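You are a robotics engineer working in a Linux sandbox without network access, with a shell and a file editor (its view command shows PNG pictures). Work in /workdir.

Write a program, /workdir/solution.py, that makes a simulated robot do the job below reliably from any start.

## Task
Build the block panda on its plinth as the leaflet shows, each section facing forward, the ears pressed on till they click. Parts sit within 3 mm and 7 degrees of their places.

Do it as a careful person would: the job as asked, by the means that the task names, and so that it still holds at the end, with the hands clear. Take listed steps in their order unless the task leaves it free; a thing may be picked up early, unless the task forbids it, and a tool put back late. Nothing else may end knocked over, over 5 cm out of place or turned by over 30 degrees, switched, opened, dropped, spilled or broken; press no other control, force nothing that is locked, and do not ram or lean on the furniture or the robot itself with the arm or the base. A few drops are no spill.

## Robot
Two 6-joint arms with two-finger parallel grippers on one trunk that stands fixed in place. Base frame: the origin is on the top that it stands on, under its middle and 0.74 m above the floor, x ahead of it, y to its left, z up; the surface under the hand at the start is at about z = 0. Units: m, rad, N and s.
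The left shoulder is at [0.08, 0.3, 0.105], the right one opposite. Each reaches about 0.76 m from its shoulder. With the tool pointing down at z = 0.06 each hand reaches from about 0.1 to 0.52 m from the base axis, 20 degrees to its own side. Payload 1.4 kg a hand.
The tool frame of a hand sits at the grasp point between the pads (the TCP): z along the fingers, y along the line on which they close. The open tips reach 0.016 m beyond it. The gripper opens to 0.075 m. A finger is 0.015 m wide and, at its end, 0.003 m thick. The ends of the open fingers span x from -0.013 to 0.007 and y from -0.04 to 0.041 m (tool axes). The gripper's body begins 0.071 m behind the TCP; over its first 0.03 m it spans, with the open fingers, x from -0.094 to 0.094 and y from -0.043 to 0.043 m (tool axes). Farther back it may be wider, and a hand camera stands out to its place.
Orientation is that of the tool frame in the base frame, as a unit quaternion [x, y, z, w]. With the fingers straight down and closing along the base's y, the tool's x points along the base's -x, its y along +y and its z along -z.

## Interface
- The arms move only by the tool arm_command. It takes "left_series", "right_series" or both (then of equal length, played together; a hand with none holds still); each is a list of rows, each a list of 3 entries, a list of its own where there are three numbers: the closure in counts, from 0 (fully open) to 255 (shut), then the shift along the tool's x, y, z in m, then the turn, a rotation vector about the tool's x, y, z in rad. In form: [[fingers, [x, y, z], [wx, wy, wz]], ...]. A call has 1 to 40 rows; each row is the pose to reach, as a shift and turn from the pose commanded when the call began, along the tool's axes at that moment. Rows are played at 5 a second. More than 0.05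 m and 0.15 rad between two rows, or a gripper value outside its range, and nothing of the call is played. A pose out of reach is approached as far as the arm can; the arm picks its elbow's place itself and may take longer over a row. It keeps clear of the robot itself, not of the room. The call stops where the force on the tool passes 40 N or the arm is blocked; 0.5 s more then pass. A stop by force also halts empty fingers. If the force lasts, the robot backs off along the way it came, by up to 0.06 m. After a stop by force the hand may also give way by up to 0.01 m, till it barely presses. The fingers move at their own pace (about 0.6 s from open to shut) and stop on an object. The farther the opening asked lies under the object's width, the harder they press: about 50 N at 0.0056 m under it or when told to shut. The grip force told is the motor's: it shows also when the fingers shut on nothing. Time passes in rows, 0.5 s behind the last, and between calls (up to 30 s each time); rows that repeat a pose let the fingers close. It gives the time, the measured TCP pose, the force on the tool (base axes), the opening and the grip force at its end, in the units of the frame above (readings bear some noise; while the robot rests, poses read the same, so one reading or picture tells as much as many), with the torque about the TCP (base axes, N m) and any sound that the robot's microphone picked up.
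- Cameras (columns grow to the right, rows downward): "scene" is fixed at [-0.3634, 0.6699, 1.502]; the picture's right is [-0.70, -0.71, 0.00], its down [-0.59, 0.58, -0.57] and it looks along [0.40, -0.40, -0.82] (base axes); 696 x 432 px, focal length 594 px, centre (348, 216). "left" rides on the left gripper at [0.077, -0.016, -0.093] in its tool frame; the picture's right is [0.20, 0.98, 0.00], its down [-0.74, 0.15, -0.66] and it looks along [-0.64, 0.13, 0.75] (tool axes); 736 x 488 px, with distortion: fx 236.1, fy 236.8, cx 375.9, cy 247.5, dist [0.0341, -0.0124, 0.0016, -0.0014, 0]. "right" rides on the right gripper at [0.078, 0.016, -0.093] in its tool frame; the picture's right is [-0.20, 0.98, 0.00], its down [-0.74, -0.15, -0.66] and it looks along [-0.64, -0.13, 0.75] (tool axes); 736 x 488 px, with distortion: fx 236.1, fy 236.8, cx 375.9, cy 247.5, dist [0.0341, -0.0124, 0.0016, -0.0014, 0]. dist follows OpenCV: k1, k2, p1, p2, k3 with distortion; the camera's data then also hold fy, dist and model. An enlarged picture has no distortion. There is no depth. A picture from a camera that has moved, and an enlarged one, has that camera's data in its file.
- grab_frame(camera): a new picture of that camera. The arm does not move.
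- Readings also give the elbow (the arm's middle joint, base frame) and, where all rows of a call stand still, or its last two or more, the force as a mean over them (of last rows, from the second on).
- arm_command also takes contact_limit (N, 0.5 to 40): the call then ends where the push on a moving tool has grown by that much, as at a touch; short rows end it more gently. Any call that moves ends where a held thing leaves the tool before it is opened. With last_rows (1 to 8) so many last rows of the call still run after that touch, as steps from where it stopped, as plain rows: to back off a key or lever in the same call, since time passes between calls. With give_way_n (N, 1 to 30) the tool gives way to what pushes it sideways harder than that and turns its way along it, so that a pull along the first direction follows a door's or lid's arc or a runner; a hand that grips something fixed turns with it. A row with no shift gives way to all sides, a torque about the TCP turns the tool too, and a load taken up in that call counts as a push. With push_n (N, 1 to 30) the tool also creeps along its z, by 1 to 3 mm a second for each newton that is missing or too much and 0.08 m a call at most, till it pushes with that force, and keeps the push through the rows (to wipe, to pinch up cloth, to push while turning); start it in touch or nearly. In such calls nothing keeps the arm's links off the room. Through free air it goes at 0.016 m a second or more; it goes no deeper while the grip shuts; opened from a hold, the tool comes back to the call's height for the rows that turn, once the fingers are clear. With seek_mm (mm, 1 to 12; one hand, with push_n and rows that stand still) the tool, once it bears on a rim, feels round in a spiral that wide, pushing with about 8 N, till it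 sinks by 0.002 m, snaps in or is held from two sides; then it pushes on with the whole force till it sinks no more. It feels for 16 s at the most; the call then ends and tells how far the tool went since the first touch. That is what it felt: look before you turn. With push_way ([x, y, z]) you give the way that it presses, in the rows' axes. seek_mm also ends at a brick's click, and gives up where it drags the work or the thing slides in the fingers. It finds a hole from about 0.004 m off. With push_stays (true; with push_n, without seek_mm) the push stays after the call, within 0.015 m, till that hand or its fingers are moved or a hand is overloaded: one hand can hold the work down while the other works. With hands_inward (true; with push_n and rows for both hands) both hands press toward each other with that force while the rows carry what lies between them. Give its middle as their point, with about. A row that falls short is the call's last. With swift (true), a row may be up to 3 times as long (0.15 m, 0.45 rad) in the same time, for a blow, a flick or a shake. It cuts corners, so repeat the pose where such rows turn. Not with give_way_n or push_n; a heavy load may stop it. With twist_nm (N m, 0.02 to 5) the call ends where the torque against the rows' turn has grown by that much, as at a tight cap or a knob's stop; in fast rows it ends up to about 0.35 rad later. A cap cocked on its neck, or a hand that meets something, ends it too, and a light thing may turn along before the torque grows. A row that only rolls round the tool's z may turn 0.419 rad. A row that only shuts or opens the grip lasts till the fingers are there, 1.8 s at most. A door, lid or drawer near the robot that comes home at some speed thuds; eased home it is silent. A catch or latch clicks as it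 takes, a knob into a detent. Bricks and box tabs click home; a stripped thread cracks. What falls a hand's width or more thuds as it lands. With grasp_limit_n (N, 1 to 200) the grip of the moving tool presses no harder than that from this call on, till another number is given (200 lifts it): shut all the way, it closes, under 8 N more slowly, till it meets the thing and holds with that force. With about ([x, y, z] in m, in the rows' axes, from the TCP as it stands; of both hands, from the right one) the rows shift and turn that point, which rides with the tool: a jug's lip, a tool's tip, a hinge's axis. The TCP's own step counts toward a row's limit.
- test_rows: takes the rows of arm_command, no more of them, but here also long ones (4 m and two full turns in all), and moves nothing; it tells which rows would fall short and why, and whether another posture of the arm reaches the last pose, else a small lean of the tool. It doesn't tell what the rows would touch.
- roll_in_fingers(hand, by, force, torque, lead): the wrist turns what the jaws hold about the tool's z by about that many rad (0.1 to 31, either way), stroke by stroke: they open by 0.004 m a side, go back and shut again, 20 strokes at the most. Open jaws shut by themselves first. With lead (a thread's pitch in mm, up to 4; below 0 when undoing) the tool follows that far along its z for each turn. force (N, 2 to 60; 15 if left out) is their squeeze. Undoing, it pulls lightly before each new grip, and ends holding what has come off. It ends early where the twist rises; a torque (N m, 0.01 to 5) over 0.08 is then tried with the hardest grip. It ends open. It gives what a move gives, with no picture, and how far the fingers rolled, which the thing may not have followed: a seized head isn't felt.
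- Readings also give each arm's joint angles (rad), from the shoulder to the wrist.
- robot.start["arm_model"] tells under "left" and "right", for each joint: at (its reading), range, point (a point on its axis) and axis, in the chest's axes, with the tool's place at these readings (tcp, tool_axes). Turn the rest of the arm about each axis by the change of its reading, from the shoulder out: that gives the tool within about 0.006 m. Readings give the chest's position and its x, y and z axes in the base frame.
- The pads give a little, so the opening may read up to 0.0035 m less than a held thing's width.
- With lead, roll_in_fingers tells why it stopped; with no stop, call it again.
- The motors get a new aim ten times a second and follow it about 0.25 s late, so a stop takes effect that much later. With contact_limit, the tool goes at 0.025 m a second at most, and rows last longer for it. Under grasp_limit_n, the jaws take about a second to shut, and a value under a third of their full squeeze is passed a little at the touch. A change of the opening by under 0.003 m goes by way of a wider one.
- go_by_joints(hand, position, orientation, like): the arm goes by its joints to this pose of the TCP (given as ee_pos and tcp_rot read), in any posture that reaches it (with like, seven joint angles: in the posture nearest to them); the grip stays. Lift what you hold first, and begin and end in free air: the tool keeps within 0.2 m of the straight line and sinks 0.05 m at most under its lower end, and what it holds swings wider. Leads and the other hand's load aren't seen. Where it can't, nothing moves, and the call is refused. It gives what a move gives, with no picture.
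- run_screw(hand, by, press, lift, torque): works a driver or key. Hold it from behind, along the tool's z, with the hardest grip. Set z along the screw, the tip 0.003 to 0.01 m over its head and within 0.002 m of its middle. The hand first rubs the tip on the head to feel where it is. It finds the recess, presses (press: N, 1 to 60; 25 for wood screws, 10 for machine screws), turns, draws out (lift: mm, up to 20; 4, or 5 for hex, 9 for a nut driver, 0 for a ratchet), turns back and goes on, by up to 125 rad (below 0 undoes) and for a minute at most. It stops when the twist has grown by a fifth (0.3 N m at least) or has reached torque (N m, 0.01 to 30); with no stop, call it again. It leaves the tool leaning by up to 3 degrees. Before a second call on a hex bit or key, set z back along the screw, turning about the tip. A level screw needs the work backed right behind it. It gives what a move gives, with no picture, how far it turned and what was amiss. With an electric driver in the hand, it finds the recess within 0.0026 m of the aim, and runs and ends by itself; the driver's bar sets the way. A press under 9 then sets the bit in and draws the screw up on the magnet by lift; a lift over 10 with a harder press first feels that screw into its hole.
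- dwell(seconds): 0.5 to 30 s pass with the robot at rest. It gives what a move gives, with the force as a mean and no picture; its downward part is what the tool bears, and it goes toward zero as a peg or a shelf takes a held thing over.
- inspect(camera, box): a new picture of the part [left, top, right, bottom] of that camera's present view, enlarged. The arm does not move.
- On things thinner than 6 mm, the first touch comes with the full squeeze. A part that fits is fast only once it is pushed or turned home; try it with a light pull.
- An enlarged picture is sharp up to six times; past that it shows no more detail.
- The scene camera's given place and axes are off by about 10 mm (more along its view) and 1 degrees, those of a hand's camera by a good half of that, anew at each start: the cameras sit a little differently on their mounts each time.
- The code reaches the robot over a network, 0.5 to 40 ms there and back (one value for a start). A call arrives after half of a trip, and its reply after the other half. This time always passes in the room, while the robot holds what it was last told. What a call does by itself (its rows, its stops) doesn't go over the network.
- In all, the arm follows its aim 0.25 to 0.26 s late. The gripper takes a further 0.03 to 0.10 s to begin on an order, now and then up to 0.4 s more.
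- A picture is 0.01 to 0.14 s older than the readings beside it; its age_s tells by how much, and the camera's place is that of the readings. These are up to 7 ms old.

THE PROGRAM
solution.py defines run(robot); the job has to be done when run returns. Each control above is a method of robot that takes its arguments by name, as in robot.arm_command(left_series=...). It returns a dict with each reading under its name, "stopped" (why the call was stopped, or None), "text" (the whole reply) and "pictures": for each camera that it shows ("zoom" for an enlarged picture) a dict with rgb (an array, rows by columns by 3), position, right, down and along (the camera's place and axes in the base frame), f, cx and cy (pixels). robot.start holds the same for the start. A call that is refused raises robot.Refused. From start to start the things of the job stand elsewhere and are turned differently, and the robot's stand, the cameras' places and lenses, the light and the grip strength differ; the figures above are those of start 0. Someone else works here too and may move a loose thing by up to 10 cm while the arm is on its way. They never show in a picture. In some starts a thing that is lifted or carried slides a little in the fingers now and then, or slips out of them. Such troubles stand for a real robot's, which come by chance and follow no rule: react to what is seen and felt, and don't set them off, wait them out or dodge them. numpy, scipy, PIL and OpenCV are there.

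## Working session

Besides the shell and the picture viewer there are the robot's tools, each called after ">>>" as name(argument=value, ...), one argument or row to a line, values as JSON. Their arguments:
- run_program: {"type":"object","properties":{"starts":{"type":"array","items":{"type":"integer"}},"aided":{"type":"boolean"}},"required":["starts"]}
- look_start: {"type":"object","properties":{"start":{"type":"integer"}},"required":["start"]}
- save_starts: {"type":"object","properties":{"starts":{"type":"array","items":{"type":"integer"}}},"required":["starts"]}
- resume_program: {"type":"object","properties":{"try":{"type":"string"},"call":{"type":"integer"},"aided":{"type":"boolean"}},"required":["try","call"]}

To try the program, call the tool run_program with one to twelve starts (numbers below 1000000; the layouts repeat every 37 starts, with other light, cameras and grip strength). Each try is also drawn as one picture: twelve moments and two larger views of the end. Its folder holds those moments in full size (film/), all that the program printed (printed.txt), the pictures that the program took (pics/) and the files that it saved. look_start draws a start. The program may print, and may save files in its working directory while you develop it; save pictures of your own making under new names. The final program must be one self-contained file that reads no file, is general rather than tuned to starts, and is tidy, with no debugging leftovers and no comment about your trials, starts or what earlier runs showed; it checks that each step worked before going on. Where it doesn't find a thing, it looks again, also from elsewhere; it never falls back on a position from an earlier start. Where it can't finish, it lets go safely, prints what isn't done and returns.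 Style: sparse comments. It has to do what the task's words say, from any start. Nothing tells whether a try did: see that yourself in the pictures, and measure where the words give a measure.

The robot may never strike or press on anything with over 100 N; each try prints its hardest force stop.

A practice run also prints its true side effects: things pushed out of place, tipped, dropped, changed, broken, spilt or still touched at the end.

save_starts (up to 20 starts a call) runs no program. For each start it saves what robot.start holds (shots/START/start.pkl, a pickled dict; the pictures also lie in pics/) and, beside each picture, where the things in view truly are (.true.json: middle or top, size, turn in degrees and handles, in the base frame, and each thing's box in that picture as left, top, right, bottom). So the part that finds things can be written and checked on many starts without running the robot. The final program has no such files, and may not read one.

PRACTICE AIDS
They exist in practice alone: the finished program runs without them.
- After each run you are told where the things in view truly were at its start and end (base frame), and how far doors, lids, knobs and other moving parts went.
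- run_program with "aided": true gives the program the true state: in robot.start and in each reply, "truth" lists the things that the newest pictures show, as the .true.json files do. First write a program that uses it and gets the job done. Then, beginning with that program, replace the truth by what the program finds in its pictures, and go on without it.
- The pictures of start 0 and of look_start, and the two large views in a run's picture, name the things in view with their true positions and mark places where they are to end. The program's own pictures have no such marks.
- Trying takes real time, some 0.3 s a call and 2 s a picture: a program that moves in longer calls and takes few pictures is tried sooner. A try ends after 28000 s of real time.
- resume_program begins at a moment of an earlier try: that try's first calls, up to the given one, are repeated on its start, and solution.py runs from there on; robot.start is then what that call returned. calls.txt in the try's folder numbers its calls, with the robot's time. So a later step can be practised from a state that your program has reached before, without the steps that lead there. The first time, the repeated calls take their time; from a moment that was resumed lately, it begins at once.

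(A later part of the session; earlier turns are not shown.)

```bash
cd /workdir; cat src/i_job.py
```

```text
# ---------------------------------------------------------------- building

TOUCH = 12
MOST_MOVES = 18
FAULTS = (Trouble, ValueError, cv2.error)
OVER_PEGS = PEG_HEIGHT + 4.5 * MM
# Where to aim on each try at the pegs: toward the camera, and across that.
AIMS = np.array([[0, 0], [0, 0], [1.6, 0], [-1.6, 0], [0, 1.4], [0, -1.4]]) * MM
# How a part may have moved in the fingers: down and aside in mm, and its swing in degrees.
SLIPS = [(4, 0, 0), (8, 0, 0), (13, 0, 0), (-5, 0, 0), (3, 5, 0), (3, -5, 0), (3, 0, 14), (3, 0, -14)]


def in_axes(M, belief):
    """A belief given in the axes of M, in the base's axes."""
    R = np.kron(np.eye(2), M[:3, :3])
    return R @ belief @ R.T


def misplaced(n, pose, goal):
    """How far the underside of step n's part is from its place: to the side, and above it at the pegs."""
    shape, base, D = SHAPES[STEPS[n].kind], STEPS[STEPS[n].base], inv(goal) @ pose
    feet = corners(shape.lo, shape.hi)[::2] * [.7, .7, 1]
    pegs = apply(inv(STEPS[n].place) @ base.place, SHAPES[base.kind].pegs)
    pegs = pegs[(abs(pegs - shape.middle) < (shape.hi - shape.lo) / 2)[:, :2].all(1)]
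    return norm((apply(D, feet) - feet)[:, :2]).max(), apply(D, pegs)[:, 2].max()


class Load:
    """A part between the fingers; grip is its pose in the tool's frame, origin the tool's pose when it was taken."""

    def __init__(self, arm, thing, origin, play):
        self.arm, self.thing, self.origin, self.play = arm, thing, origin, play
        self.grip, self.width = inv(origin) @ thing.pose, arm.gap

    def pose(self):
        return self.arm.tool() @ self.grip

    def tool_for(self, pose):
        return pose @ inv(self.grip)

    def balls(self):
        return moved(self.grip, part_balls(self.thing.shape))

    def squared(self):
        """The grip with the part's faces flat against the pads."""
        across = HERE[:3, 1]
        grip = about(PAD, swing(nearest_axis(self.grip, across), across)) @ self.grip
        return shift(y=-np.mean(spans(self.thing.shape, inv(grip)[None], PAD[None]))) @ grip

    def gone(self):
        return self.arm.gap < min(self.width - 10 * MM, 12 * MM)

    def rigid(self, slide=1., swing=1.5, skew=.15):
        """The part where it is thought to be, with so much doubt along the pads and across them."""
        belief = spread([slide, skew, slide], [skew, swing, skew])
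        return Rigid(self.pose(), [(self.thing.shape, HERE)], in_axes(self.arm.tool(), belief))

    def fit(self, view, others, slide=1., swing=1.5, skew=.15):
        """Finds the part in the fingers, in which it may have slid or swung; tells how well it fits."""
        tool, part, loose = self.arm.tool(), self.rigid(slide, swing, skew), self.rigid(8, 12, max(skew, .3))
        m = refit(view, part, others, [], 0)
        options = [(self.pose(), 0), (part.pose, 250)]
        if m.edges < .3 or apart(part.pose, loose.pose) > 2 * MM:
            pad, across = apply(tool, PAD), tool[:3, 1]
            level = unit(np.cross(across, UP))
            slips = [frame(np.cross(across, level) * down * MM + level * aside * MM) @ about(pad, across * angle * DEG)
                     for down, aside, angle in SLIPS]
            refit(view, loose, others, [offset(loose.pose, pose) for pose in (part.pose, *slips @ loose.pose)], 1)
            options.append((loose.pose, 700))
        # A change of the grip has to explain the picture clearly better.
        pose = min(options, key=lambda o: match(view, [(self.thing.shape, o[0])], others).misfit + o[1])[0]
        self.grip = inv(tool) @ pose
        return match(view.scaled(.5), [(self.thing.shape, pose)], others)


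class Job:
    def __init__(self, robot):
        self.room = Room()
        self.arms = [Arm(robot, hand) for hand in HANDS]
        self.arms[0].other, self.arms[1].other = self.arms[::-1]
        self.planner = Planner(self.room, self.arms)
        self.sight = Sight(self.room, self.arms, self.planner)
        self.load = None

    def close_view(self, arm, body, held=()):
        """An enlarged picture of that body."""
        points = apply(body[1], body[0].corners)
        middle = (points.min(0) + points.max(0)) / 2
        view = arm.hide_hand(arm.shoot((points[:, None] + .012 * AROUND).reshape(-1, 3)), held)
        return view.facing(middle, 1.1 * norm(points - middle).max() + .012, PIXEL)

    def check_hold(self):
        if self.load and self.load.gone():
            raise Trouble(f'the {self.load.thing.kind} has slipped out of the fingers')

    def hover(self, arm, tool, tolerance, tries=3, pivot=None):
        """Goes to a near pose in free air, and makes up for what the soft joints fall short."""
        for _ in range(tries):
            stopped = arm.line(tool, pivot, contact_limit=20)
            self.check_hold()
            left = offset(arm.tool(), tool)
            if stopped and norm(left[:3]) > 6 * MM:
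                raise Trouble(f'the {arm.hand} hand was stopped')
            if stopped or norm(left[:2]) < tolerance:
                break

    def lower(self, arm, tool, tolerance, step=6 * MM, pivot=None):
        """Goes down to a pose, and gives the nudge that is left. Friction can feel like a touch, so only a second
        one ends it. What the hand falls short builds up as strain, which is eased off if the way is blocked."""
        stops = strain = 0
        for _ in range(3):
            stopped = arm.line(tool, pivot, step, contact_limit=TOUCH + 7 * stops)
            self.check_hold()
            left = offset(tool, arm.tool())
            stops, strain = stops + bool(stopped), 0 if stopped else strain + left[2]
            if strain > 7 * MM and left[2] > 4 * MM:
                arm.line(shift(z=strain - 3 * MM) @ arm.tool())
                break
            if stops > 1 or arm.clicked or abs(left[2]) < tolerance and norm(left[:2]) < 1.4 * tolerance:
                break
        return left[:3]

    def rise(self, arm, height):
        goal = shift(z=height) @ arm.tool() if self.load else above(arm.tool(), height)
        for limit in ({}, {'contact_limit': 20}, {'contact_limit': 20}):
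            stopped = arm.line(goal, **limit)
            self.check_hold()
            if stopped or goal[2, 3] - arm.tool()[2, 3] < 3 * MM + height / 8:
                break

    def see_load(self, *doubt):
        """Looks how the part lies in the fingers."""
        body = self.load.thing.shape, self.load.pose()
        view = self.close_view(self.load.arm, body, [body])
        return self.load.fit(view, self.sight.neighbours(view), *doubt)

    def locate(self, arm, thing):
        """Finds a loose part as this hand sees it from close by."""
        view = self.close_view(arm, thing.body())
        others = self.sight.neighbours(view, [thing])
        rigid = Rigid(thing.pose, [(thing.shape, HERE)], spread([6, 6, 4], [2, 2, 6]))
        m = refit(view, rigid, others, level_starts(6 * MM))
        if m.edges < .18 or m.colour < .6:
            self.sight.forget(thing)
            raise Moved(f'the {thing.kind} is not where it was')
        thing.pose = rigid.pose

    def approach(self, plan):
        """Brings the open hand over the part, and makes sure that all lies as it did."""
        thing, arm = plan.thing, plan.arm
        tool = thing.pose @ plan.hold['pose']
        arm.open_to(plan.hold['width'] + 2 * plan.care.play)
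        self.sight.travel(arm, arm.solve(above(tool, rise_above(thing.shape, thing.pose, tool)))[0])
        before = {t: t.pose for t in self.room.things}
        self.sight.scan(arm)
        if thing in self.room.things:
            self.locate(arm, thing)
        if set(before) != set(self.room.things) or any(apart(t.pose, pose) > 12 * MM for t, pose in before.items()):
            raise Moved('a part has been moved')

    def take(self, plan):
        self.approach(plan)
        thing, arm, width = plan.thing, plan.arm, plan.hold['width']
        arm.clicked = False
        tool = thing.pose @ plan.hold['pose']
        self.hover(arm, above(tool, rise_above(thing.shape, thing.pose, tool) - 9 * MM), .4 * plan.care.play)
        if norm(self.lower(arm, tool, 1.5 * MM)) > 4.5 * MM:
            raise Trouble(f'the fingers do not get round the {thing.kind}')
        origin = arm.tool()
        arm.set_fingers(0)
        if not width - 9 * MM - 14 * MM * plan.care.askew < arm.gap < width + 6 * MM:
            arm.set_fingers(width + 2 * plan.care.play)
            raise Trouble(f'the {thing.kind} is not between the fingers')
        self.load = load = Load(arm, thing, origin, plan.care.play)
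        self.room.things.remove(thing)
        self.room.held.append(thing)
        self.rise(arm, 30 * MM)
        load.grip = load.squared()
        if self.see_load(3, 4, 5 if plan.care.askew else .6).edges < .1:
            self.put_back()
            raise Trouble(f'the {thing.kind} does not lie in the fingers as it should')

    def carry(self, pose):
        """Takes the part to that pose in free air."""
        load = self.load
        q = load.arm.solve(load.tool_for(pose))[0]
        if q is None:
            raise Trouble(f'the {load.arm.hand} arm does not reach with the {load.thing.kind}')
        try:
            self.sight.travel(load.arm, q, load.balls())
        finally:
            self.check_hold()

    def see_offer(self, taker, doubt):
        """Finds the part, with the fingers that hold it, as the other hand sees it."""
        load = self.load
        thing, hand = load.thing, [(shape, inv(load.grip) @ M) for shape, M in fingers(load.arm.gap)]
        view = self.close_view(taker, thing.body())
        rigid = Rigid(thing.pose, [(thing.shape, HERE)] + hand, spread(doubt, doubt / 3))
        starts = [np.r_[view.pose[:3, :3] @ d[:3], 0, 0, 0] for d in level_starts(doubt * MM)]
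        refit(view, rigid, [], starts)
        if match(view.scaled(.5), rigid.placed()[:1], rigid.placed()[1:]).edges < .1:
            raise Trouble(f'the {taker.hand} hand does not find the {thing.kind} in the other')
        thing.pose = rigid.pose

    def hand_over(self, plan):
        """Passes the part in the air to the other hand."""
        self.carry(plan.goal)
        self.see_load()
        thing, giver, taker, hold = plan.thing, plan.arm, plan.sequel.arm, plan.sequel.hold
        thing.pose, gap = self.load.pose(), hold['width'] + 2 * PASSING_PLAY
        q = taker.solve(thing.pose @ hold['pose'] @ STANDOFF)[0]
        if q is None:
            raise Trouble(f'the {taker.hand} arm does not reach the other')
        taker.open_to(gap)
        self.sight.travel(taker, q, alone=False)
        try:
            for doubt, short in ((8, 28 * MM), (2, 0)):
                self.see_offer(taker, doubt)
                left = self.lower(taker, thing.pose @ hold['pose'] @ shift(z=-short), 1.5 * MM)
            if norm(left) > 5 * MM:
                raise Trouble(f'the fingers do not get round the {thing.kind}')
            load = Load(taker, thing, taker.tool(), plan.sequel.care.play)
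            taker.set_fingers(0)
            if abs(taker.gap - hold['width']) > 5 * MM:
                raise Trouble(f'the {thing.kind} is not between the fingers')
        except FAULTS:
            taker.set_fingers(gap)
            taker.line(taker.tool() @ STANDOFF)
            raise
        self.load, load.width, load.grip = load, taker.gap, load.squared()
        load.origin = load.tool_for(plan.sequel.goal)
        giver.set_fingers(giver.gap + 2 * PASSING_PLAY)
        giver.line(giver.tool() @ STANDOFF)
        thing.pose = load.pose()
        self.sight.travel(giver, PARKED)
        self.see_load(3, 4, .6)

    def can_set(self, pose):
        """Whether the part, as it now lies in the fingers, can be set down at that pose."""
        arm = self.load.arm
        q, lean = arm.solve(self.load.tool_for(pose))
        return q is not None and lean < 9 * DEG and arm.clear(q, arm.gap + 3 * MM, arm.surroundings(self.room)) > -1.5 * MM

    def check_reach(self, pose):
        if not self.can_set(pose):
            raise Trouble(f'the {self.load.thing.kind} has slid too far in the fingers')

    def view_stack(self, arm, n, first, others=()):
        """Takes a picture from over the place of step n, and finds in it what is built."""
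        view = arm.hide_hand(arm.enlarge(arm.size * [.5, 0], .74), others)
        belief = spread(3, 1) if first else spread(1.2, .3)
        self.sight.fit_stack(view, n, belief, list(others), level_starts(*[4 * MM, 9 * MM][:1 + first]))
        return view

    def see_stack(self, arm, thing, n, first=False):
        """Fits the part and the stack in one picture; gives the part's pose and its place as this hand sees them."""
        room, load = self.room, self.load
        part = load.rigid() if load else Rigid(thing.pose, [(thing.shape, HERE)], spread(2, 2))
        view = self.view_stack(arm, n, first, part.placed())
        built, loose = room.built(), self.sight.neighbours(view, room.built().values())
        others = [t.body() for t in built.values()] + loose
        m = load.fit(view, others) if load else refit(view, part, others, level_starts(4 * MM))
        part = load.rigid() if load else part
        if m.seen > .5 and m.edges < .08:
            raise Trouble(f'the {thing.kind} is not where it should be')
        base = built.pop(STEPS[n].base)
        own = Rigid(base.pose, [(base.shape, HERE)], spread([.4, .4, .2], [.1, .1, .4]))
        align(view, [own], [t.body() for t in built.values()] + loose + part.placed(), FINE)
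        return part.pose, own.pose @ inv(STEPS[base.step].place) @ STEPS[n].place

    def line_up(self, n, goal, aim):
        """Brings the part over its pegs; gives the place that it is over."""
        arm, thing = self.load.arm, self.load.thing
        toward = unit((arm.camera()[:3, 3] - goal[:3, 3]) * [1, 1, 0])
        aside = frame(aim[0] * toward + aim[1] * np.cross(UP, toward))
        for _ in range(4):
            self.check_reach(goal)
            over = aside @ goal @ shift(z=OVER_PEGS)
            self.hover(arm, self.load.tool_for(over), 1 * MM, 2, over[:3, 3])
            pose, goal = self.see_stack(arm, thing, n)
            if misplaced(n, pose, aside @ goal)[0] < 1.4 * MM:
                break
        return aside @ goal

    def press_home(self, arm):
        """Presses down, harder step by step, till a click is heard; then eases off."""
        depth = 0
        while not arm.clicked and depth < 15 * MM:
            arm.line(shift(z=-4 * MM) @ arm.tool())
            depth += 4 * MM
        if depth:
            arm.line(shift(z=.8 * depth) @ arm.tool())

    def seat(self, n):
        """Lowers the part onto its pegs; an ear must click."""
        load = self.load
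        arm, thing, clicks = load.arm, load.thing, load.thing.kind == 'ear'
        goal = self.see_stack(arm, thing, n, True)[1]
        for aim in AIMS:
            goal, arm.clicked = self.line_up(n, goal, aim), False
            self.lower(arm, load.tool_for(goal @ shift(z=-3 * MM)), 7 * MM, 3 * MM, goal[:3, 3])
            if clicks and arm.clicked:
                return
            pose, goal = self.see_stack(arm, thing, n)
            aside, height = misplaced(n, pose, goal)
            if aside < 4 * MM and height < (6 if clicks else 5) * MM:
                if clicks:
                    self.press_home(arm)
                if arm.clicked or not clicks:
                    return
            self.rise(arm, max(OVER_PEGS - height, 6 * MM))
        raise Trouble(f'the {thing.kind} does not go onto its pegs')

    def put_on(self, goal, n):
        load, room = self.load, self.room
        arm, thing = load.arm, load.thing
        if abs(heading(inv(room.place(n)) @ goal)) > 1.5:
            load.grip = load.grip @ HALF_TURN
        self.carry(room.place(n) @ frame(STEPS[n].aside + [0, 0, HOVER]))
        try:
            self.seat(n)
        except Trouble:
            if not (thing.kind == 'ear' and arm.clicked):
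                raise
        if thing.kind == 'ear':
            thing.step = n
        self.let_go(room.place(n))
        if thing.step is None:
            self.check_seat(arm, thing, n)

    def check_seat(self, arm, thing, n):
        """Enters the part as built if it sits in its place with the fingers off."""
        self.room.things.remove(thing)
        try:
            thing.pose, goal = self.see_stack(arm, thing, n)
        finally:
            self.room.things.append(thing)
        if max(misplaced(n, thing.pose, goal)) > 4.5 * MM or norm(offset(thing.pose, goal)[3:]) > 6 * DEG:
            raise Trouble(f'the {thing.kind} does not sit in its place')
        thing.step, thing.pose = n, self.room.place(n)

    def let_go(self, pose):
        load, self.load = self.load, None
        arm, thing, S = load.arm, load.thing, self.room.obstacles()
        gaps = arm.gap + spaced(2 * load.play + 1.5 * MM, 5 * MM, 2 * MM)
        thing.pose = pose
        self.room.held.remove(thing)
        self.room.things.append(thing)
        arm.set_fingers(next((gap for gap in gaps if arm.clear(arm.q, gap, S) > 0), gaps[-1]))
        self.rise(arm, rise_above(thing.shape, pose, arm.tool()))

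    def put_down(self, goal=None):
        """Stands the part on the table: at the goal if that can be done, else wherever it can."""
        load = self.load
        arm, thing = load.arm, load.thing
        if goal is None or not self.can_set(goal):
            thing.pose, takes = load.pose(), {arm: holds_of([inv(load.squared())], load.width + 2 * MM)}
            plans = (self.planner.set_aside(thing, care, takes, None, way)
                     for way in (HERE, nearest_rest(thing.shape, load.origin @ load.grip)) for care in CARES[::3])
            goal = next((plan.goal for plan in plans if plan), None)
        if goal is None:
            return self.put_back()
        self.carry(shift(z=HOVER) @ goal)
        self.see_load()
        self.check_reach(goal)
        self.hover(arm, load.tool_for(shift(z=12 * MM) @ goal), 2 * MM)
        if self.lower(arm, load.tool_for(shift(z=-4 * MM) @ goal), 7 * MM, 3 * MM)[2] > 13 * MM:
            self.sight.suspect(goal[:3, 3])
            raise Trouble(f'something is in the way of the {thing.kind}')
        self.let_go(settled(thing.shape, load.pose()))
        self.locate(arm, thing)

    def put_back(self):
        """Returns the part to where it was taken from, and looks for it anew."""
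        load = self.load
        if apart(load.arm.tool(), load.origin) > .05:
            self.carry(shift(z=HOVER) @ load.origin @ load.grip)
        self.lower(load.arm, load.origin, 3 * MM, 3 * MM)
        self.let_go(load.pose())
        self.sight.forget(load.thing)

    def advance(self, n):
        """Makes one move toward that step of the leaflet."""
        kind = STEPS[n].kind
        if not self.room.loose(kind) and not self.sight.search(lambda: self.room.loose(kind)):
            raise Trouble(f'the {kind} is not to be found')
        goal = self.room.place(n)
        plan = self.planner.next_move(self.room.loose(kind), [goal] + [goal @ HALF_TURN] * (kind in SYMMETRIC))
        if plan is None:
            self.sight.second_look(min(self.room.loose(kind), key=lambda t: t.looks))
            raise Trouble(f'there is no way to take the {kind}')
        at, tipped = plan.thing.pose, not plan.thing.upright()
        try:
            self.take(plan)
            at = plan.goal
            if plan.final and self.can_set(plan.goal):
                self.put_on(plan.goal, n)
            elif plan.sequel:
                self.hand_over(plan)
                self.put_down(plan.sequel.goal)
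            else:
                self.put_down(None if plan.final else plan.goal)
        except Trouble:
            self.planner.failures.append((plan.arm, at @ plan.hold['pose']))
            raise
        if tipped:
            plan.thing.lead = plan.thing.looks = 0
            self.sight.second_look(plan.thing)

    def recover(self, trouble):
        """Gets the hand free and empty, and finds out how things lie now."""
        load = self.load
        if load:
            load.arm.play([load.arm.q] * 4)
        if load and load.gone():
            self.load = None
            self.room.held.remove(load.thing)
        for arm in self.arms:
            if arm.clear(arm.q, arm.gap, self.room.obstacles(), self.load and self.load.balls()) < 10 * MM:
                self.rise(arm, 30 * MM)
        if self.load:
            self.put_down()
        elif load:
            self.sight.find_fallen(load.thing.kind, load.pose()[:3, 3])
        if not isinstance(trouble, Moved):
            self.sight.find_stack()
        self.sight.search(lambda: not self.sight.missing(), 10)

    def build(self):
        self.sight.survey()
        trouble, moves = None, collections.Counter()
        while (n := len(self.room.built())) < len(STEPS):
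            moves[n] += 1
            if moves[n] > MOST_MOVES:
                raise trouble or Trouble(f'the {STEPS[n].kind} could not be put on')
            try:
                if trouble:
                    self.recover(trouble)
                trouble = None
                self.advance(n)
            except FAULTS as new:
                trouble = new
                print(f'Step {n}: {trouble}.')

    def straighten(self):
        """Draws the head over its place; the layers under it follow within the play of their pegs."""
        head = self.room.built()[HEAD]
        plans = [Plan(head, arm, holds[0], care, None, True, holds[0]['cost'] + care.lean / DEG) for care in CARES[:2]
                 for arm, holds in self.planner.usable(head, [head.pose], care, True, count=1).items()]
        if not plans:
            raise Trouble('there is no way to take hold of the head')
        _, arm, hold, care, *_ = min(plans, key=lambda p: p.cost)
        height, gap = rise_above(head.shape, head.pose, head.pose @ hold['pose']), hold['width'] + 2 * care.play
        arm.open_to(gap)
        self.sight.travel(arm, arm.solve(shift(z=height) @ head.pose @ hold['pose'])[0])
        self.view_stack(arm, HEAD, True)
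        self.hover(arm, shift(z=height - 9 * MM) @ head.pose @ hold['pose'], .4 * care.play)
        if norm(self.lower(arm, head.pose @ hold['pose'], 1.5 * MM)) > 4.5 * MM:
            raise Trouble('the fingers do not get round the head')
        self.view_stack(arm, HEAD, False)
        load = Load(arm, head, arm.tool(), care.play)
        load.grip = load.squared()
        try:
            arm.set_fingers(hold['width'] - 4 * MM)
            self.hover(arm, load.tool_for(self.room.place(HEAD)), .6 * MM, 4)
        finally:
            arm.set_fingers(gap)
        for n, thing in self.room.built().items():
            thing.pose = self.room.place(n)
        self.rise(arm, height)

    def finish(self):
        """Measures the panda and straightens it as long as it leans; tells which parts are not in their places."""
        for attempts_left in range(4, -1, -1):
            try:
                errors = self.sight.audit()
                lean = max([far for far, _ in errors[SHOULDER:] if far < 8 * MM], default=0)
                if lean < (2.1 if attempts_left > 2 else 2.6) * MM or not attempts_left:
                    return [step.kind for step, (far, angle) in zip(STEPS, errors) if far > 3 * MM or angle > 7 * DEG]
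                self.straighten()
            except FAULTS as trouble:
                print(f'Final check: {trouble}.')
                with contextlib.suppress(*FAULTS):
                    self.recover(trouble)
        raise Trouble('the panda could not be measured')

    def withdraw(self):
        """Leaves both hands empty and out of the way."""
        for attempt in (self.put_down, self.put_back):
            with contextlib.suppress(*FAULTS):
                if self.load:
                    attempt()
        with contextlib.suppress(*FAULTS):
            if self.load:
                self.lower(self.load.arm, shift(z=-.14) @ self.load.arm.tool(), 5 * MM)
                self.let_go(self.load.pose())
        for arm in self.arms:
            with contextlib.suppress(*FAULTS):
                if abs(arm.q - PARKED).max() > .2:
                    self.sight.travel(arm, PARKED)


def run(robot):
    job = Job(robot)
    try:
        job.build()
        astray = job.finish()
        print(f'Not done. Not in their places: {", ".join(astray)}.' if astray else 'The panda is built.')
    except FAULTS as trouble:
        left = [step.kind for n, step in enumerate(STEPS) if n and n not in job.room.built()]
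        print(f'Not done, because {trouble}. Not put on: {", ".join(left) or "nothing"}.')
    job.withdraw()
```

```bash
cd /workdir; cat src/g_arm.py src/e_room.py
```

```text
# ---------------------------------------------------------------- driving an arm

OUT_OF_REACH = 'out of reach'


class Trouble(Exception):
    """A step has not worked as it should."""


class Moved(Trouble):
    """Loose parts are not where the plan took them to be."""


class Lost(Trouble):
    """The plinth is not where it was."""


class Arm(Chain):
    def __init__(self, robot, hand):
        super().__init__(hand)
        self.robot, self.counts, self.gains, self.clicked = robot, 0, np.ones(3), False
        self.take_in(robot.start)
        picture = robot.start['pictures'][hand]
        view = self.view_of(picture, HERE)
        self.K, self.size, self.gains = view.K, np.array(view.size), colour_cast(view)
        axes = Rotation.from_matrix(np.c_[picture['right'], picture['down'], picture['along']]).as_matrix()
        self.mount = self.fitted_mount = inv(self.tool()) @ frame(picture['position'], axes)

    def call(self, control, **arguments):
        try:
            reply = getattr(self.robot, control)(**arguments)
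        except self.robot.Refused as refusal:
            raise Trouble(f'the robot refused a call ({refusal})') from refusal
        self.clicked |= any(sound in str(reply.get('heard')) for sound in ('snap', 'click'))
        return reply

    def take_in(self, reply):
        self.reply = reply
        self.reading = np.delete(reply[self.hand + '_joint angles'], 2)
        self.q, self.gap = self.reading + self.offsets, reply[self.hand + '_finger_gap']

    def camera(self, reading=None):
        return self.tool((self.reading if reading is None else reading) + self.offsets) @ self.mount

    def rows(self, path):
        back = inv(self.tool(self.reading))
        steps = [back @ self.tool(q - self.offsets) for q in path]
        return [[self.counts, M[:3, 3].tolist(), rotvec(M).tolist()] for M in steps]

    def may_reach(self, q):
        """Whether the robot, which keeps clear of its own body, lets the arm take that posture."""
        if self.clear(q, WIDEST, np.array(STAND[1:])) > .025:
            return True
        above = np.array([q[0], -.2, 1.8, .9, np.pi / 2, q[5]])
        rows = self.rows([*np.linspace(self.q, above, 6)[1:], *np.linspace(above, q, 7)[1:]])
        text = self.call('test_rows', **{self.hand + '_series': rows})['text']
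        return 'no clear posture' not in text or 'other arm' in text

    def play(self, path, **options):
        """Plays one row for each set of joint angles; tells why it was stopped, if it was."""
        while len(path):
            rows = list(itertools.takewhile(lambda row: norm(row[2]) < 2.8, self.rows(path[:40])))
            self.take_in(self.call('arm_command', **{self.hand + '_series': rows}, **options))
            self.other.take_in(self.reply)
            if self.reply['stopped'] or OUT_OF_REACH in self.reply['text']:
                return self.reply['stopped'] or OUT_OF_REACH
            path = path[len(rows):]
            if len(path):
                path = self.eased(path[:1])[:-1] + path
        return None

    def eased(self, points):
        """Rows along straight lines of the joints, easing in and out of each."""
        path = [self.q]
        for q in points:
            start = path[-1]
            poses = [self.tool(p) for p in np.linspace(start, q, 9)]
            pace = max(max(norm(d[:3]) / .045, norm(d[3:]) / .135) for d in map(offset, poses, poses[1:]))
            n = int(8 * pace) + 3
            speed = np.minimum(np.minimum(np.arange(1, n + 1), np.arange(n, 0, -1)), 2)
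            path += [start + (q - start) * share for share in np.cumsum(speed) / speed.sum()]
        return path[1:]

    def line(self, M, pivot=None, step=12 * MM, **options):
        """Goes straight to a near pose, as far as it can be reached."""
        start = self.tool()
        d = offset(start, M)
        n = int(max(norm(d[:3]) / step, norm(d[3:]) / .06)) + 1
        path = [self.solve(nudge(start, d * k / n), pivot)[0] for k in range(1, n + 1)]
        path = list(itertools.takewhile(lambda q: q is not None, path))
        if not path or norm(d[:3]) > .15:
            return OUT_OF_REACH
        return self.play(path + path[-1:], **options)

    def open_to(self, gap):
        self.counts = int(np.clip(round(255 * (1 - gap / WIDEST)), 0, 255))

    def opening(self):
        return WIDEST * (1 - self.counts / 255)

    def set_fingers(self, gap):
        self.open_to(gap)
        self.play([self.q] * 3)

    def view_of(self, picture, pose):
        K = np.array([[picture['f'], 0, picture['cx']], [0, picture.get('fy', picture['f']), picture['cy']], [0, 0, 1]])
        rgb = np.clip(picture['rgb'] * np.float32(self.gains), 0, 255)
        view = View(rgb.astype(np.float32), K, pose)
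        if np.any(picture.get('dist', 0)):
            view.rgb, view.valid = (cv2.undistort(a, K, np.array(picture['dist'])) for a in (view.rgb, view.valid))
        return view

    def shoot(self, points=None):
        """A whole picture, or one enlarged around these points."""
        if points is None:
            return self.view_of(self.call('grab_frame', camera=self.hand)['pictures'][self.hand], self.camera())
        X = apply(inv(self.camera()), points) @ self.K.T
        uv = np.clip(X[:, :2] / np.maximum(X[:, 2:], .01), 0, self.size)
        return self.enlarge((uv.min(0) + uv.max(0)) / 2, np.clip((np.ptp(uv, axis=0) / self.size).max(), 1 / 6, .9))

    def enlarge(self, middle, share):
        size = self.size * share
        corner = np.clip(middle - size / 2, 0, self.size - size)
        reply = self.call('inspect', camera=self.hand, box=[int(v) for v in (*corner, *corner + size)])
        return self.view_of(reply['pictures']['zoom'], self.camera())

    def hide_hand(self, view, bodies=()):
        """Masks what the hand hides."""
        tool = view.pose @ inv(self.mount)
        d = Drawing(view, [(s, tool @ M) for s, M in fingers(self.gap)] + list(bodies), False)
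        hidden = np.isin(d.body, (0, 1))[d.face] | view.cover([solid(tool, (-.094, -.052, -.1), (.008, .052, -.062))])
        view.valid = view.valid * ~grown(hidden, view.K[0, 0] * .014)
        return view

    def find_mount(self, views):
        """Where the camera truly sits, from the open fingers in pictures with different backgrounds."""
        view = View(np.max([v.rgb for v in views], 0), views[0].K, self.mount)
        tips = np.array([0, 0, .016])
        small = view.scaled(.25)
        dark = np.float32(np.clip(4.45 - colour_features(small.rgb)[..., 0], -.4, .4))[..., None] * np.ones(6, np.float32)
        way = unit(tips - self.mount[:3, 3])
        trials = []
        for depth in (-.012, -.006, 0, .006, .012):
            score, uv = slide(small, dark, [(s, frame(way * depth) @ M) for s, M in fingers(self.gap)], 22)
            ray = unit(small.rays(small.project(tips) + uv))
            trials.append((score, self.mount[:3, 3] + ray * (norm(tips - self.mount[:3, 3]) + depth)))
        hand = Rigid(frame(max(trials, key=lambda t: t[0])[1]), [(s, frame(-tips) @ M) for s, M in fingers(self.gap)],
                     spread(6, .4))
        view.valid[int(view.project([.006, 0, -.028])[1]):] = 0
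        align(view, [hand], [], [(k, blur, False, False, 1) for k, blur in
                                 ((.25, 2), (.25, 2), (.25, 1.5), (.5, 2), (.5, 1.5), (1, 1.5), (1, 1))])
        self.mount = self.fitted_mount = frame(tips) @ inv(hand.pose) @ self.mount


Sighting = collections.namedtuple('Sighting', 'arm reading thing relative weight')
JOINT_AXES = [(2, -1), (1, 0), (1, 0), (1, 0), (0, 1), (2, 1)]


def sighting(arm, thing, rigid, camera):
    """A thing's pose as seen from the camera, weighted by the fit and by how loosely the arm holds its pose."""
    L = lever(rigid.pose[:3, 3] - camera[:3, 3])
    variance = 4 * np.linalg.inv(rigid.seen + spread(30, 10)) + L @ np.linalg.inv(spread(1.5, .3)) @ L.T
    return Sighting(arm, arm.reading, thing, inv(camera) @ rigid.pose, np.linalg.inv(variance))


def calibrate(arms, sightings, level_of):
    """Finds the joints' zero offsets and the things' poses that agree best with all sightings."""
    things = list(dict.fromkeys(s.thing for s in sightings))
    n = 12 * len(arms)
    for _ in range(5):
        H, g = np.zeros((n + 6 * len(things),) * 2), np.zeros(n + 6 * len(things))

        def add(columns, J, weight, error, robust=True):
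            if robust:
                weight = weight / (1 + error @ weight @ error / 20)
            H[np.ix_(columns, columns)] += J.T @ weight @ J
            g[columns] -= J.T @ weight @ error

        for k, arm in enumerate(arms):
            add(12 * k + np.arange(6), np.eye(6), np.eye(6) / (2.5 * DEG) ** 2, arm.offsets, False)
            add(12 * k + np.arange(6, 12), np.eye(6), spread(.15, .5), offset(HERE, arm.mount @ inv(arm.fitted_mount)), False)
        for k, thing in enumerate(things):
            level, doubt = level_of(thing)
            error = [0, 0, thing.pose[2, 3] - level, *np.cross([0, 0, 1], thing.pose[:3, 2])]
            add(n + 6 * k + np.arange(6), np.eye(6), spread([1e4, 1e4, doubt], [.5, .5, 1e4]) * thing.upright(), np.array(error))
        for s in sightings:
            L = links(s.arm.hand, s.reading + s.arm.offsets)
            seen = L[-1] @ s.arm.mount @ s.relative
            axes = [M[:3, a] * (sign * SIDE[s.arm.hand] or 1) for M, (a, sign) in zip(L, JOINT_AXES)] + list(L[-1][:3, :3].T)
            turns = [np.r_[np.cross(a, seen[:3, 3] - M[:3, 3]), a] for a, M in zip(axes, L + [L[-1]] * 2)]
            J = np.c_[np.array(turns[:6]).T, np.r_[L[-1][:3, :3], np.zeros((3, 3))], np.array(turns[6:]).T, -np.eye(6)]
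            add(np.r_[12 * arms.index(s.arm) + np.arange(12), n + 6 * things.index(s.thing) + np.arange(6)],
                J, s.weight, offset(s.thing.pose, seen))
        step = np.linalg.solve(H, g)
        for arm, d in zip(arms, step[:n].reshape(-1, 12)):
            arm.offsets = arm.offsets + d[:6]
            arm.mount, arm.q = nudge(HERE, d[6:]) @ arm.mount, arm.reading + arm.offsets
        for thing, d in zip(things, step[n:].reshape(-1, 6)):
            thing.pose = nudge(thing.pose, d)
# ---------------------------------------------------------------- keeping clear

def balls(points, radius):
    points = np.reshape(points, (-1, 3))
    return np.c_[points, np.full(len(points), radius)]


def moved(M, B):
    P = apply(M, B[:, :3])
    return np.concatenate([P, np.broadcast_to(B[:, 3:], P.shape[:-1] + (1,))], -1)


def finger_balls():
    out = []
    for z in np.array([16, 11, 5, -1, -7, -13, -21, -30, -39, -48, -56, -70]) * MM:
        a, b, t = [np.interp(-z, -FINGER[:, 0], column) for column in FINGER.T[1:]]
        step = 7 * MM + (16 * MM - z) / 10
        out += [balls([[x, t, z] for x in spaced(a, b, step)], (16 * MM - z) / 40),
                balls([[x, 0, z] for x in spaced(a, b, 2.5 * step)], 0)]
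    return np.concatenate(out)


FINGER_BALLS = finger_balls()
BODY_BALLS = np.r_[balls([[x, y, -.082] for x in spaced(-.084, -.004, .02) for y in spaced(-.04, .04, .02)], .018),
                   balls(spaced([-.044, 0, -.115], [-.044, 0, -.175], .02), .038), balls([-.08, 0, -.115], .028)]
CAMERA_BALLS = np.r_[balls([.085, -.017, -.102], .02), balls(spaced([-.01, 0, -.117], [.07, -.015, -.107], .012), .01)]
LINK_BALLS = {1: balls(spaced([0, 0, 0], [0, 0, UPPER_ARM], .04), .045),
              2: np.r_[balls(spaced([.04, 0, .05], [FOREARM[0], 0, FOREARM[1]], .035), .045), balls([0, 0, 0], .055)],
              3: balls([[0, 0, -.035], [0, 0, -WRIST], [.06, 0, -WRIST]], .045)}


def hand_balls(hand, gap):
    finger = FINGER_BALLS + [0, gap / 2, 0, 0]
    return np.r_[finger, finger * [1, -1, 1, 1], BODY_BALLS, CAMERA_BALLS * [1, SIDE[hand], 1, 1]]


@functools.lru_cache(None)
def part_balls(shape):
    return balls(np.r_[skin(shape.lo, shape.hi, .012), shape.pegs + [0, 0, PEG_HEIGHT]], 1 * MM)


def solid(pose, lo, hi, rounding=0.):
    """A rounded box as one row: axes, middle, half size, rounding."""
    lo, hi = np.array(lo, float), np.array(hi, float)
    return np.r_[pose[:3, :3].ravel(), apply(pose, (lo + hi) / 2), (hi - lo) / 2, rounding]


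def solids(shape, pose):
    return [solid(pose, lo, hi, RIB * (k < len(shape.boxes)) / 2) for k, (lo, hi) in enumerate(shape.hull)]


def box_distance(P, S):
    """From each of the points to each of the solids."""
    R = S[:, :9].reshape(-1, 3, 3)
    d = abs(P @ R - S[:, None, 9:12] @ R) - S[:, None, 12:15]
    return np.sqrt((np.maximum(d, 0) ** 2).sum(2)) + np.minimum(d.max(2), 0) - S[:, 15:]


def clearance(B, S, enough=.03):
    """How far a set of balls, or each of an array of such sets, is from the solids."""
    flat = B.reshape(-1, 4)
    out = np.full(len(flat), enough)
    lo, hi = flat[:, :3].min(0), flat[:, :3].max(0)
    reach = flat[:, 3].max() + enough
    half = (abs(S[:, :9]).reshape(-1, 3, 3) @ S[:, 12:15, None])[..., 0] + S[:, 15:] + reach
    near = ((S[:, 9:12] + half > lo) & (S[:, 9:12] - half < hi)).all(1)
    if len(flat) < 1000:
        if near.any():
            out = np.minimum(out, box_distance(flat[:, :3], S[near]).min(0) - flat[:, 3])
    else:
        x, y, z, r = np.ascontiguousarray(flat.T)
        for s, h in zip(S[near], half[near] - reach + enough):
            k = np.flatnonzero((z - r < s[11] + h[2]) & (abs(x - s[9]) - r < h[0]) & (abs(y - s[10]) - r < h[1]))
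            out[k] = np.minimum(out[k], box_distance(flat[k, :3], s[None])[0] - r[k])
    return out.reshape(B.shape[:-1]).min(-1)


HERE = np.eye(4)
STAND = [solid(HERE, (-2, -2, -1), (2, 2, 0)),
         solid(HERE, (-.012, -.012, -.1), (.012, .012, .06), .038), solid(HERE, (-.1, 0, .1), (0, 0, .7), .025),
         *[solid(shift(.06, y), *box) for y in (.3, -.3) for box in
           [((-.037, -.101, 0), (.037, .101, .012)), ((0, 0, .012), (0, 0, .1), .058)]]]
MAT_SIZE = np.array([.308, .778, .009])
RIM_WIDTH, RIM_HEIGHT, MAT_TO_WALL = 6 * MM, 13 * MM, .41
LEAFLET_WIDTH, LEAFLET_LENGTH, LEAFLET_LEAN = .42, .3, 25 * DEG
GRID_STEP = 5 * MM
GRID = np.stack(np.meshgrid(spaced(-.1, .75, GRID_STEP), spaced(-.8, .85, GRID_STEP), 0, indexing='ij'), -1)[:, :, 0]


def mat_solids(pose):
    w, d = MAT_SIZE[:2] / 2
    rims = [solid(pose @ turn(2, k * np.pi / 2), (a, -b - RIM_WIDTH, 0), (a + RIM_WIDTH, b + RIM_WIDTH, RIM_HEIGHT))
            for k, (a, b) in enumerate([(w, d), (d, w)] * 2)]
    return rims + [solid(pose, (-w, -d, 0), (w, d, MAT_SIZE[2])), solid(pose, (MAT_TO_WALL, -2, 0), (1, 2, 2))]


def leaflet_solids(pose, extra=0.):
    """The leaflet's frame lies at the middle of its foot, with x to its back."""
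    w = LEAFLET_WIDTH / 2 + extra
    return [solid(pose @ turn(1, LEAFLET_LEAN), (0, -w, 0), (.01, w, LEAFLET_LENGTH), 3 * MM),
            solid(pose, (0, -w, 0), (.19, w, .006)), solid(pose, (.08, -w, 0), (.19, w, .17))]


class Thing:
    def __init__(self, kind, pose):
        self.kind, self.shape, self.pose = kind, SHAPES[kind], pose
        self.step, self.lead, self.looks = None, 0, 0

    def middle(self):
        return apply(self.pose, self.shape.middle)

    def body(self):
        return self.shape, self.pose

    def upright(self):
        return self.pose[2, 2] > .8

    def way(self):
        return nearest_rest(self.shape, self.pose)

    def overlaps(self, other):
        inner = skin(self.shape.lo + 5 * MM, self.shape.hi - 5 * MM, .008)
        inner = inner[box_distance(inner, np.array(solids(self.shape, HERE))).min(0) < -4 * MM]
        return clearance(balls(apply(self.pose, inner), 0), np.array(solids(*other.body()))) < -2 * MM


def lying(shape, way):
    """The pose of a part turned that way, resting on the ground with its middle over the origin."""
    M = way @ frame(-shape.middle)
    return shift(z=-apply(M, shape.corners)[:, 2].min()) @ M


@functools.lru_cache(None)
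def rests(shape):
    """The ways in which a part can lie on level ground; the first is upright."""
    planes = np.unique(np.round(ConvexHull(shape.corners).equations, 5), axis=0)
    normals, heights = planes[:, :3], -planes @ [*shape.middle, 1]
    feet = shape.middle + normals * heights[:, None]
    downs = normals[((feet @ normals.T + planes[:, 3]).max(1) < .02 * MM) & (normals[:, 2] > -.9)]
    return [HERE] + [frame(R=Rotation.align_vectors([UP], [-down])[0].as_matrix()) for down in downs]


def nearest_rest(shape, pose):
    return max(rests(shape), key=lambda way: way[2, :3] @ pose[2, :3])


def settled(shape, pose):
    """The pose into which a part falls that is let go with an edge on the ground."""
    P = apply(pose, shape.corners)
    return about(P[P[:, 2].argmin()], swing(pose[:3, :3] @ nearest_rest(shape, pose)[2, :3], UP)) @ pose


def widened(S, margin):
    return np.array(S) + np.eye(16)[15] * margin


class Room:
    """What is known to stand on the table."""

    def __init__(self):
        self.things, self.held = [], []
        self.plinth = self.mat = self.leaflet = None
        self.floor = np.zeros(GRID.shape[:2])

    def obstacles(self, without=(), extra=()):
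        out = STAND + list(extra)
        if self.mat is not None:
            out += mat_solids(self.mat)
        out += leaflet_solids(shift(.46), .6) if self.leaflet is None else leaflet_solids(self.leaflet)
        return np.array(out + [s for t in self.things if t not in without for s in solids(t.shape, t.pose)])

    def level(self, point):
        """The height of the surface under the point."""
        on_mat = self.mat is not None and (abs(apply(inv(self.mat), point))[:2] < MAT_SIZE[:2] / 2).all()
        tops = [apply(t.pose, hi)[2] for t in self.built().values() if t.pose[2, 3] < point[2] + .015
                for lo, hi in t.shape.boxes if (abs(apply(inv(t.pose), point) - (lo + hi) / 2) < (hi - lo) / 2)[:2].all()]
        return max([MAT_SIZE[2] * on_mat] + tops)

    def built(self):
        return {t.step: t for t in self.things if t.step is not None}

    def loose(self, kind=None):
        return [t for t in self.things if t.step is None and kind in (None, t.kind)]

    def place(self, n):
        return self.plinth.pose @ STEPS[n].place

    def move_stack(self, pose):
        motion = pose @ inv(self.plinth.pose)
        for thing in self.built().values():
            thing.pose = pose if thing is self.plinth else motion @ thing.pose

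    def seen_free(self, point):
        """Whether the ground has been seen around there."""
        i, j = np.round((point[:2] - GRID[0, 0, :2]) / GRID_STEP).astype(int)
        return (self.floor[i - 8:i + 9, j - 8:j + 9] > 0).mean() > .8


PARKED = np.array([-.85, -.15, 1.65, .75, np.pi / 2, 0])


class Chain:
    """An arm's geometry. Its joint angles are the true ones: the readings plus the zero offsets."""

    def __init__(self, hand):
        self.hand, self.offsets = hand, np.zeros(6)
        self.q = PARKED
        self.gap, self.other = WIDEST, None

    def tool(self, q=None):
        return links(self.hand, self.q if q is None else q)[-1]

    def slack(self, q):
        """How far the joints are from their limits, and the elbow from being straight."""
        r = q - self.offsets
        return np.nan_to_num(np.minimum(np.minimum(r - JOINT_LOW, JOINT_HIGH - r).min(-1), (q[..., 2] - .4) / 2), nan=-9)

    def reserve(self, q):
        """How much further the wrist may bend; the command has to lead the soft joint by some degrees."""
        return JOINT_HIGH[3] - 3 * DEG - np.nan_to_num(q[..., 3]) + self.offsets[3]

    def solve(self, M, pivot=None):
        """Joints for the pose, leaning outward about the pivot as far as the wrist's limit asks; and that lean."""
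        pivot, total = M[:3, 3] if pivot is None else pivot, 0
        for _ in range(12):
            q = joints_for(self.hand, M)
            over = -self.reserve(q)
            if over < 2e-3:
                break
            pan = -SIDE[self.hand] * q[0]
            M = about(pivot, np.array([np.sin(pan), -np.cos(pan), 0]) * over * .7) @ M
            total += over * .7
        return (q if self.slack(q) > 0 else None), total

    def body(self, q, gap, load=None):
        L = links(self.hand, q)
        hand = hand_balls(self.hand, gap)
        return moved(L[-1], hand if load is None else np.r_[hand, load]), [moved(L[k], b) for k, b in LINK_BALLS.items()]

    def outline(self, q=None):
        """The whole arm as a few solids."""
        L = links(self.hand, self.q if q is None else q)
        return [solid(L[1], (0, 0, 0), (0, 0, UPPER_ARM), .05), solid(L[2], (0, 0, .02), (FOREARM[0], 0, FOREARM[1]), .045),
                solid(L[3], (0, 0, -WRIST), (.06, 0, 0), .045), solid(L[6], (-.08, -.04, -.18), (.085, .04, 0), .025)]

    def surroundings(self, room, without=()):
        """The obstacles, with the other arm at its rest."""
        return room.obstacles(without, widened(self.other.outline(PARKED), .025))

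    def clear(self, q, gap, S, load=None):
        hand, (upper, *rest) = self.body(q, gap, load)
        own = solid(links(self.hand, q)[1], (0, 0, 0), (0, 0, UPPER_ARM), .048)
        return min(clearance(hand, np.r_[S, [own]]), clearance(np.concatenate([upper[4:], *rest]), S))
```

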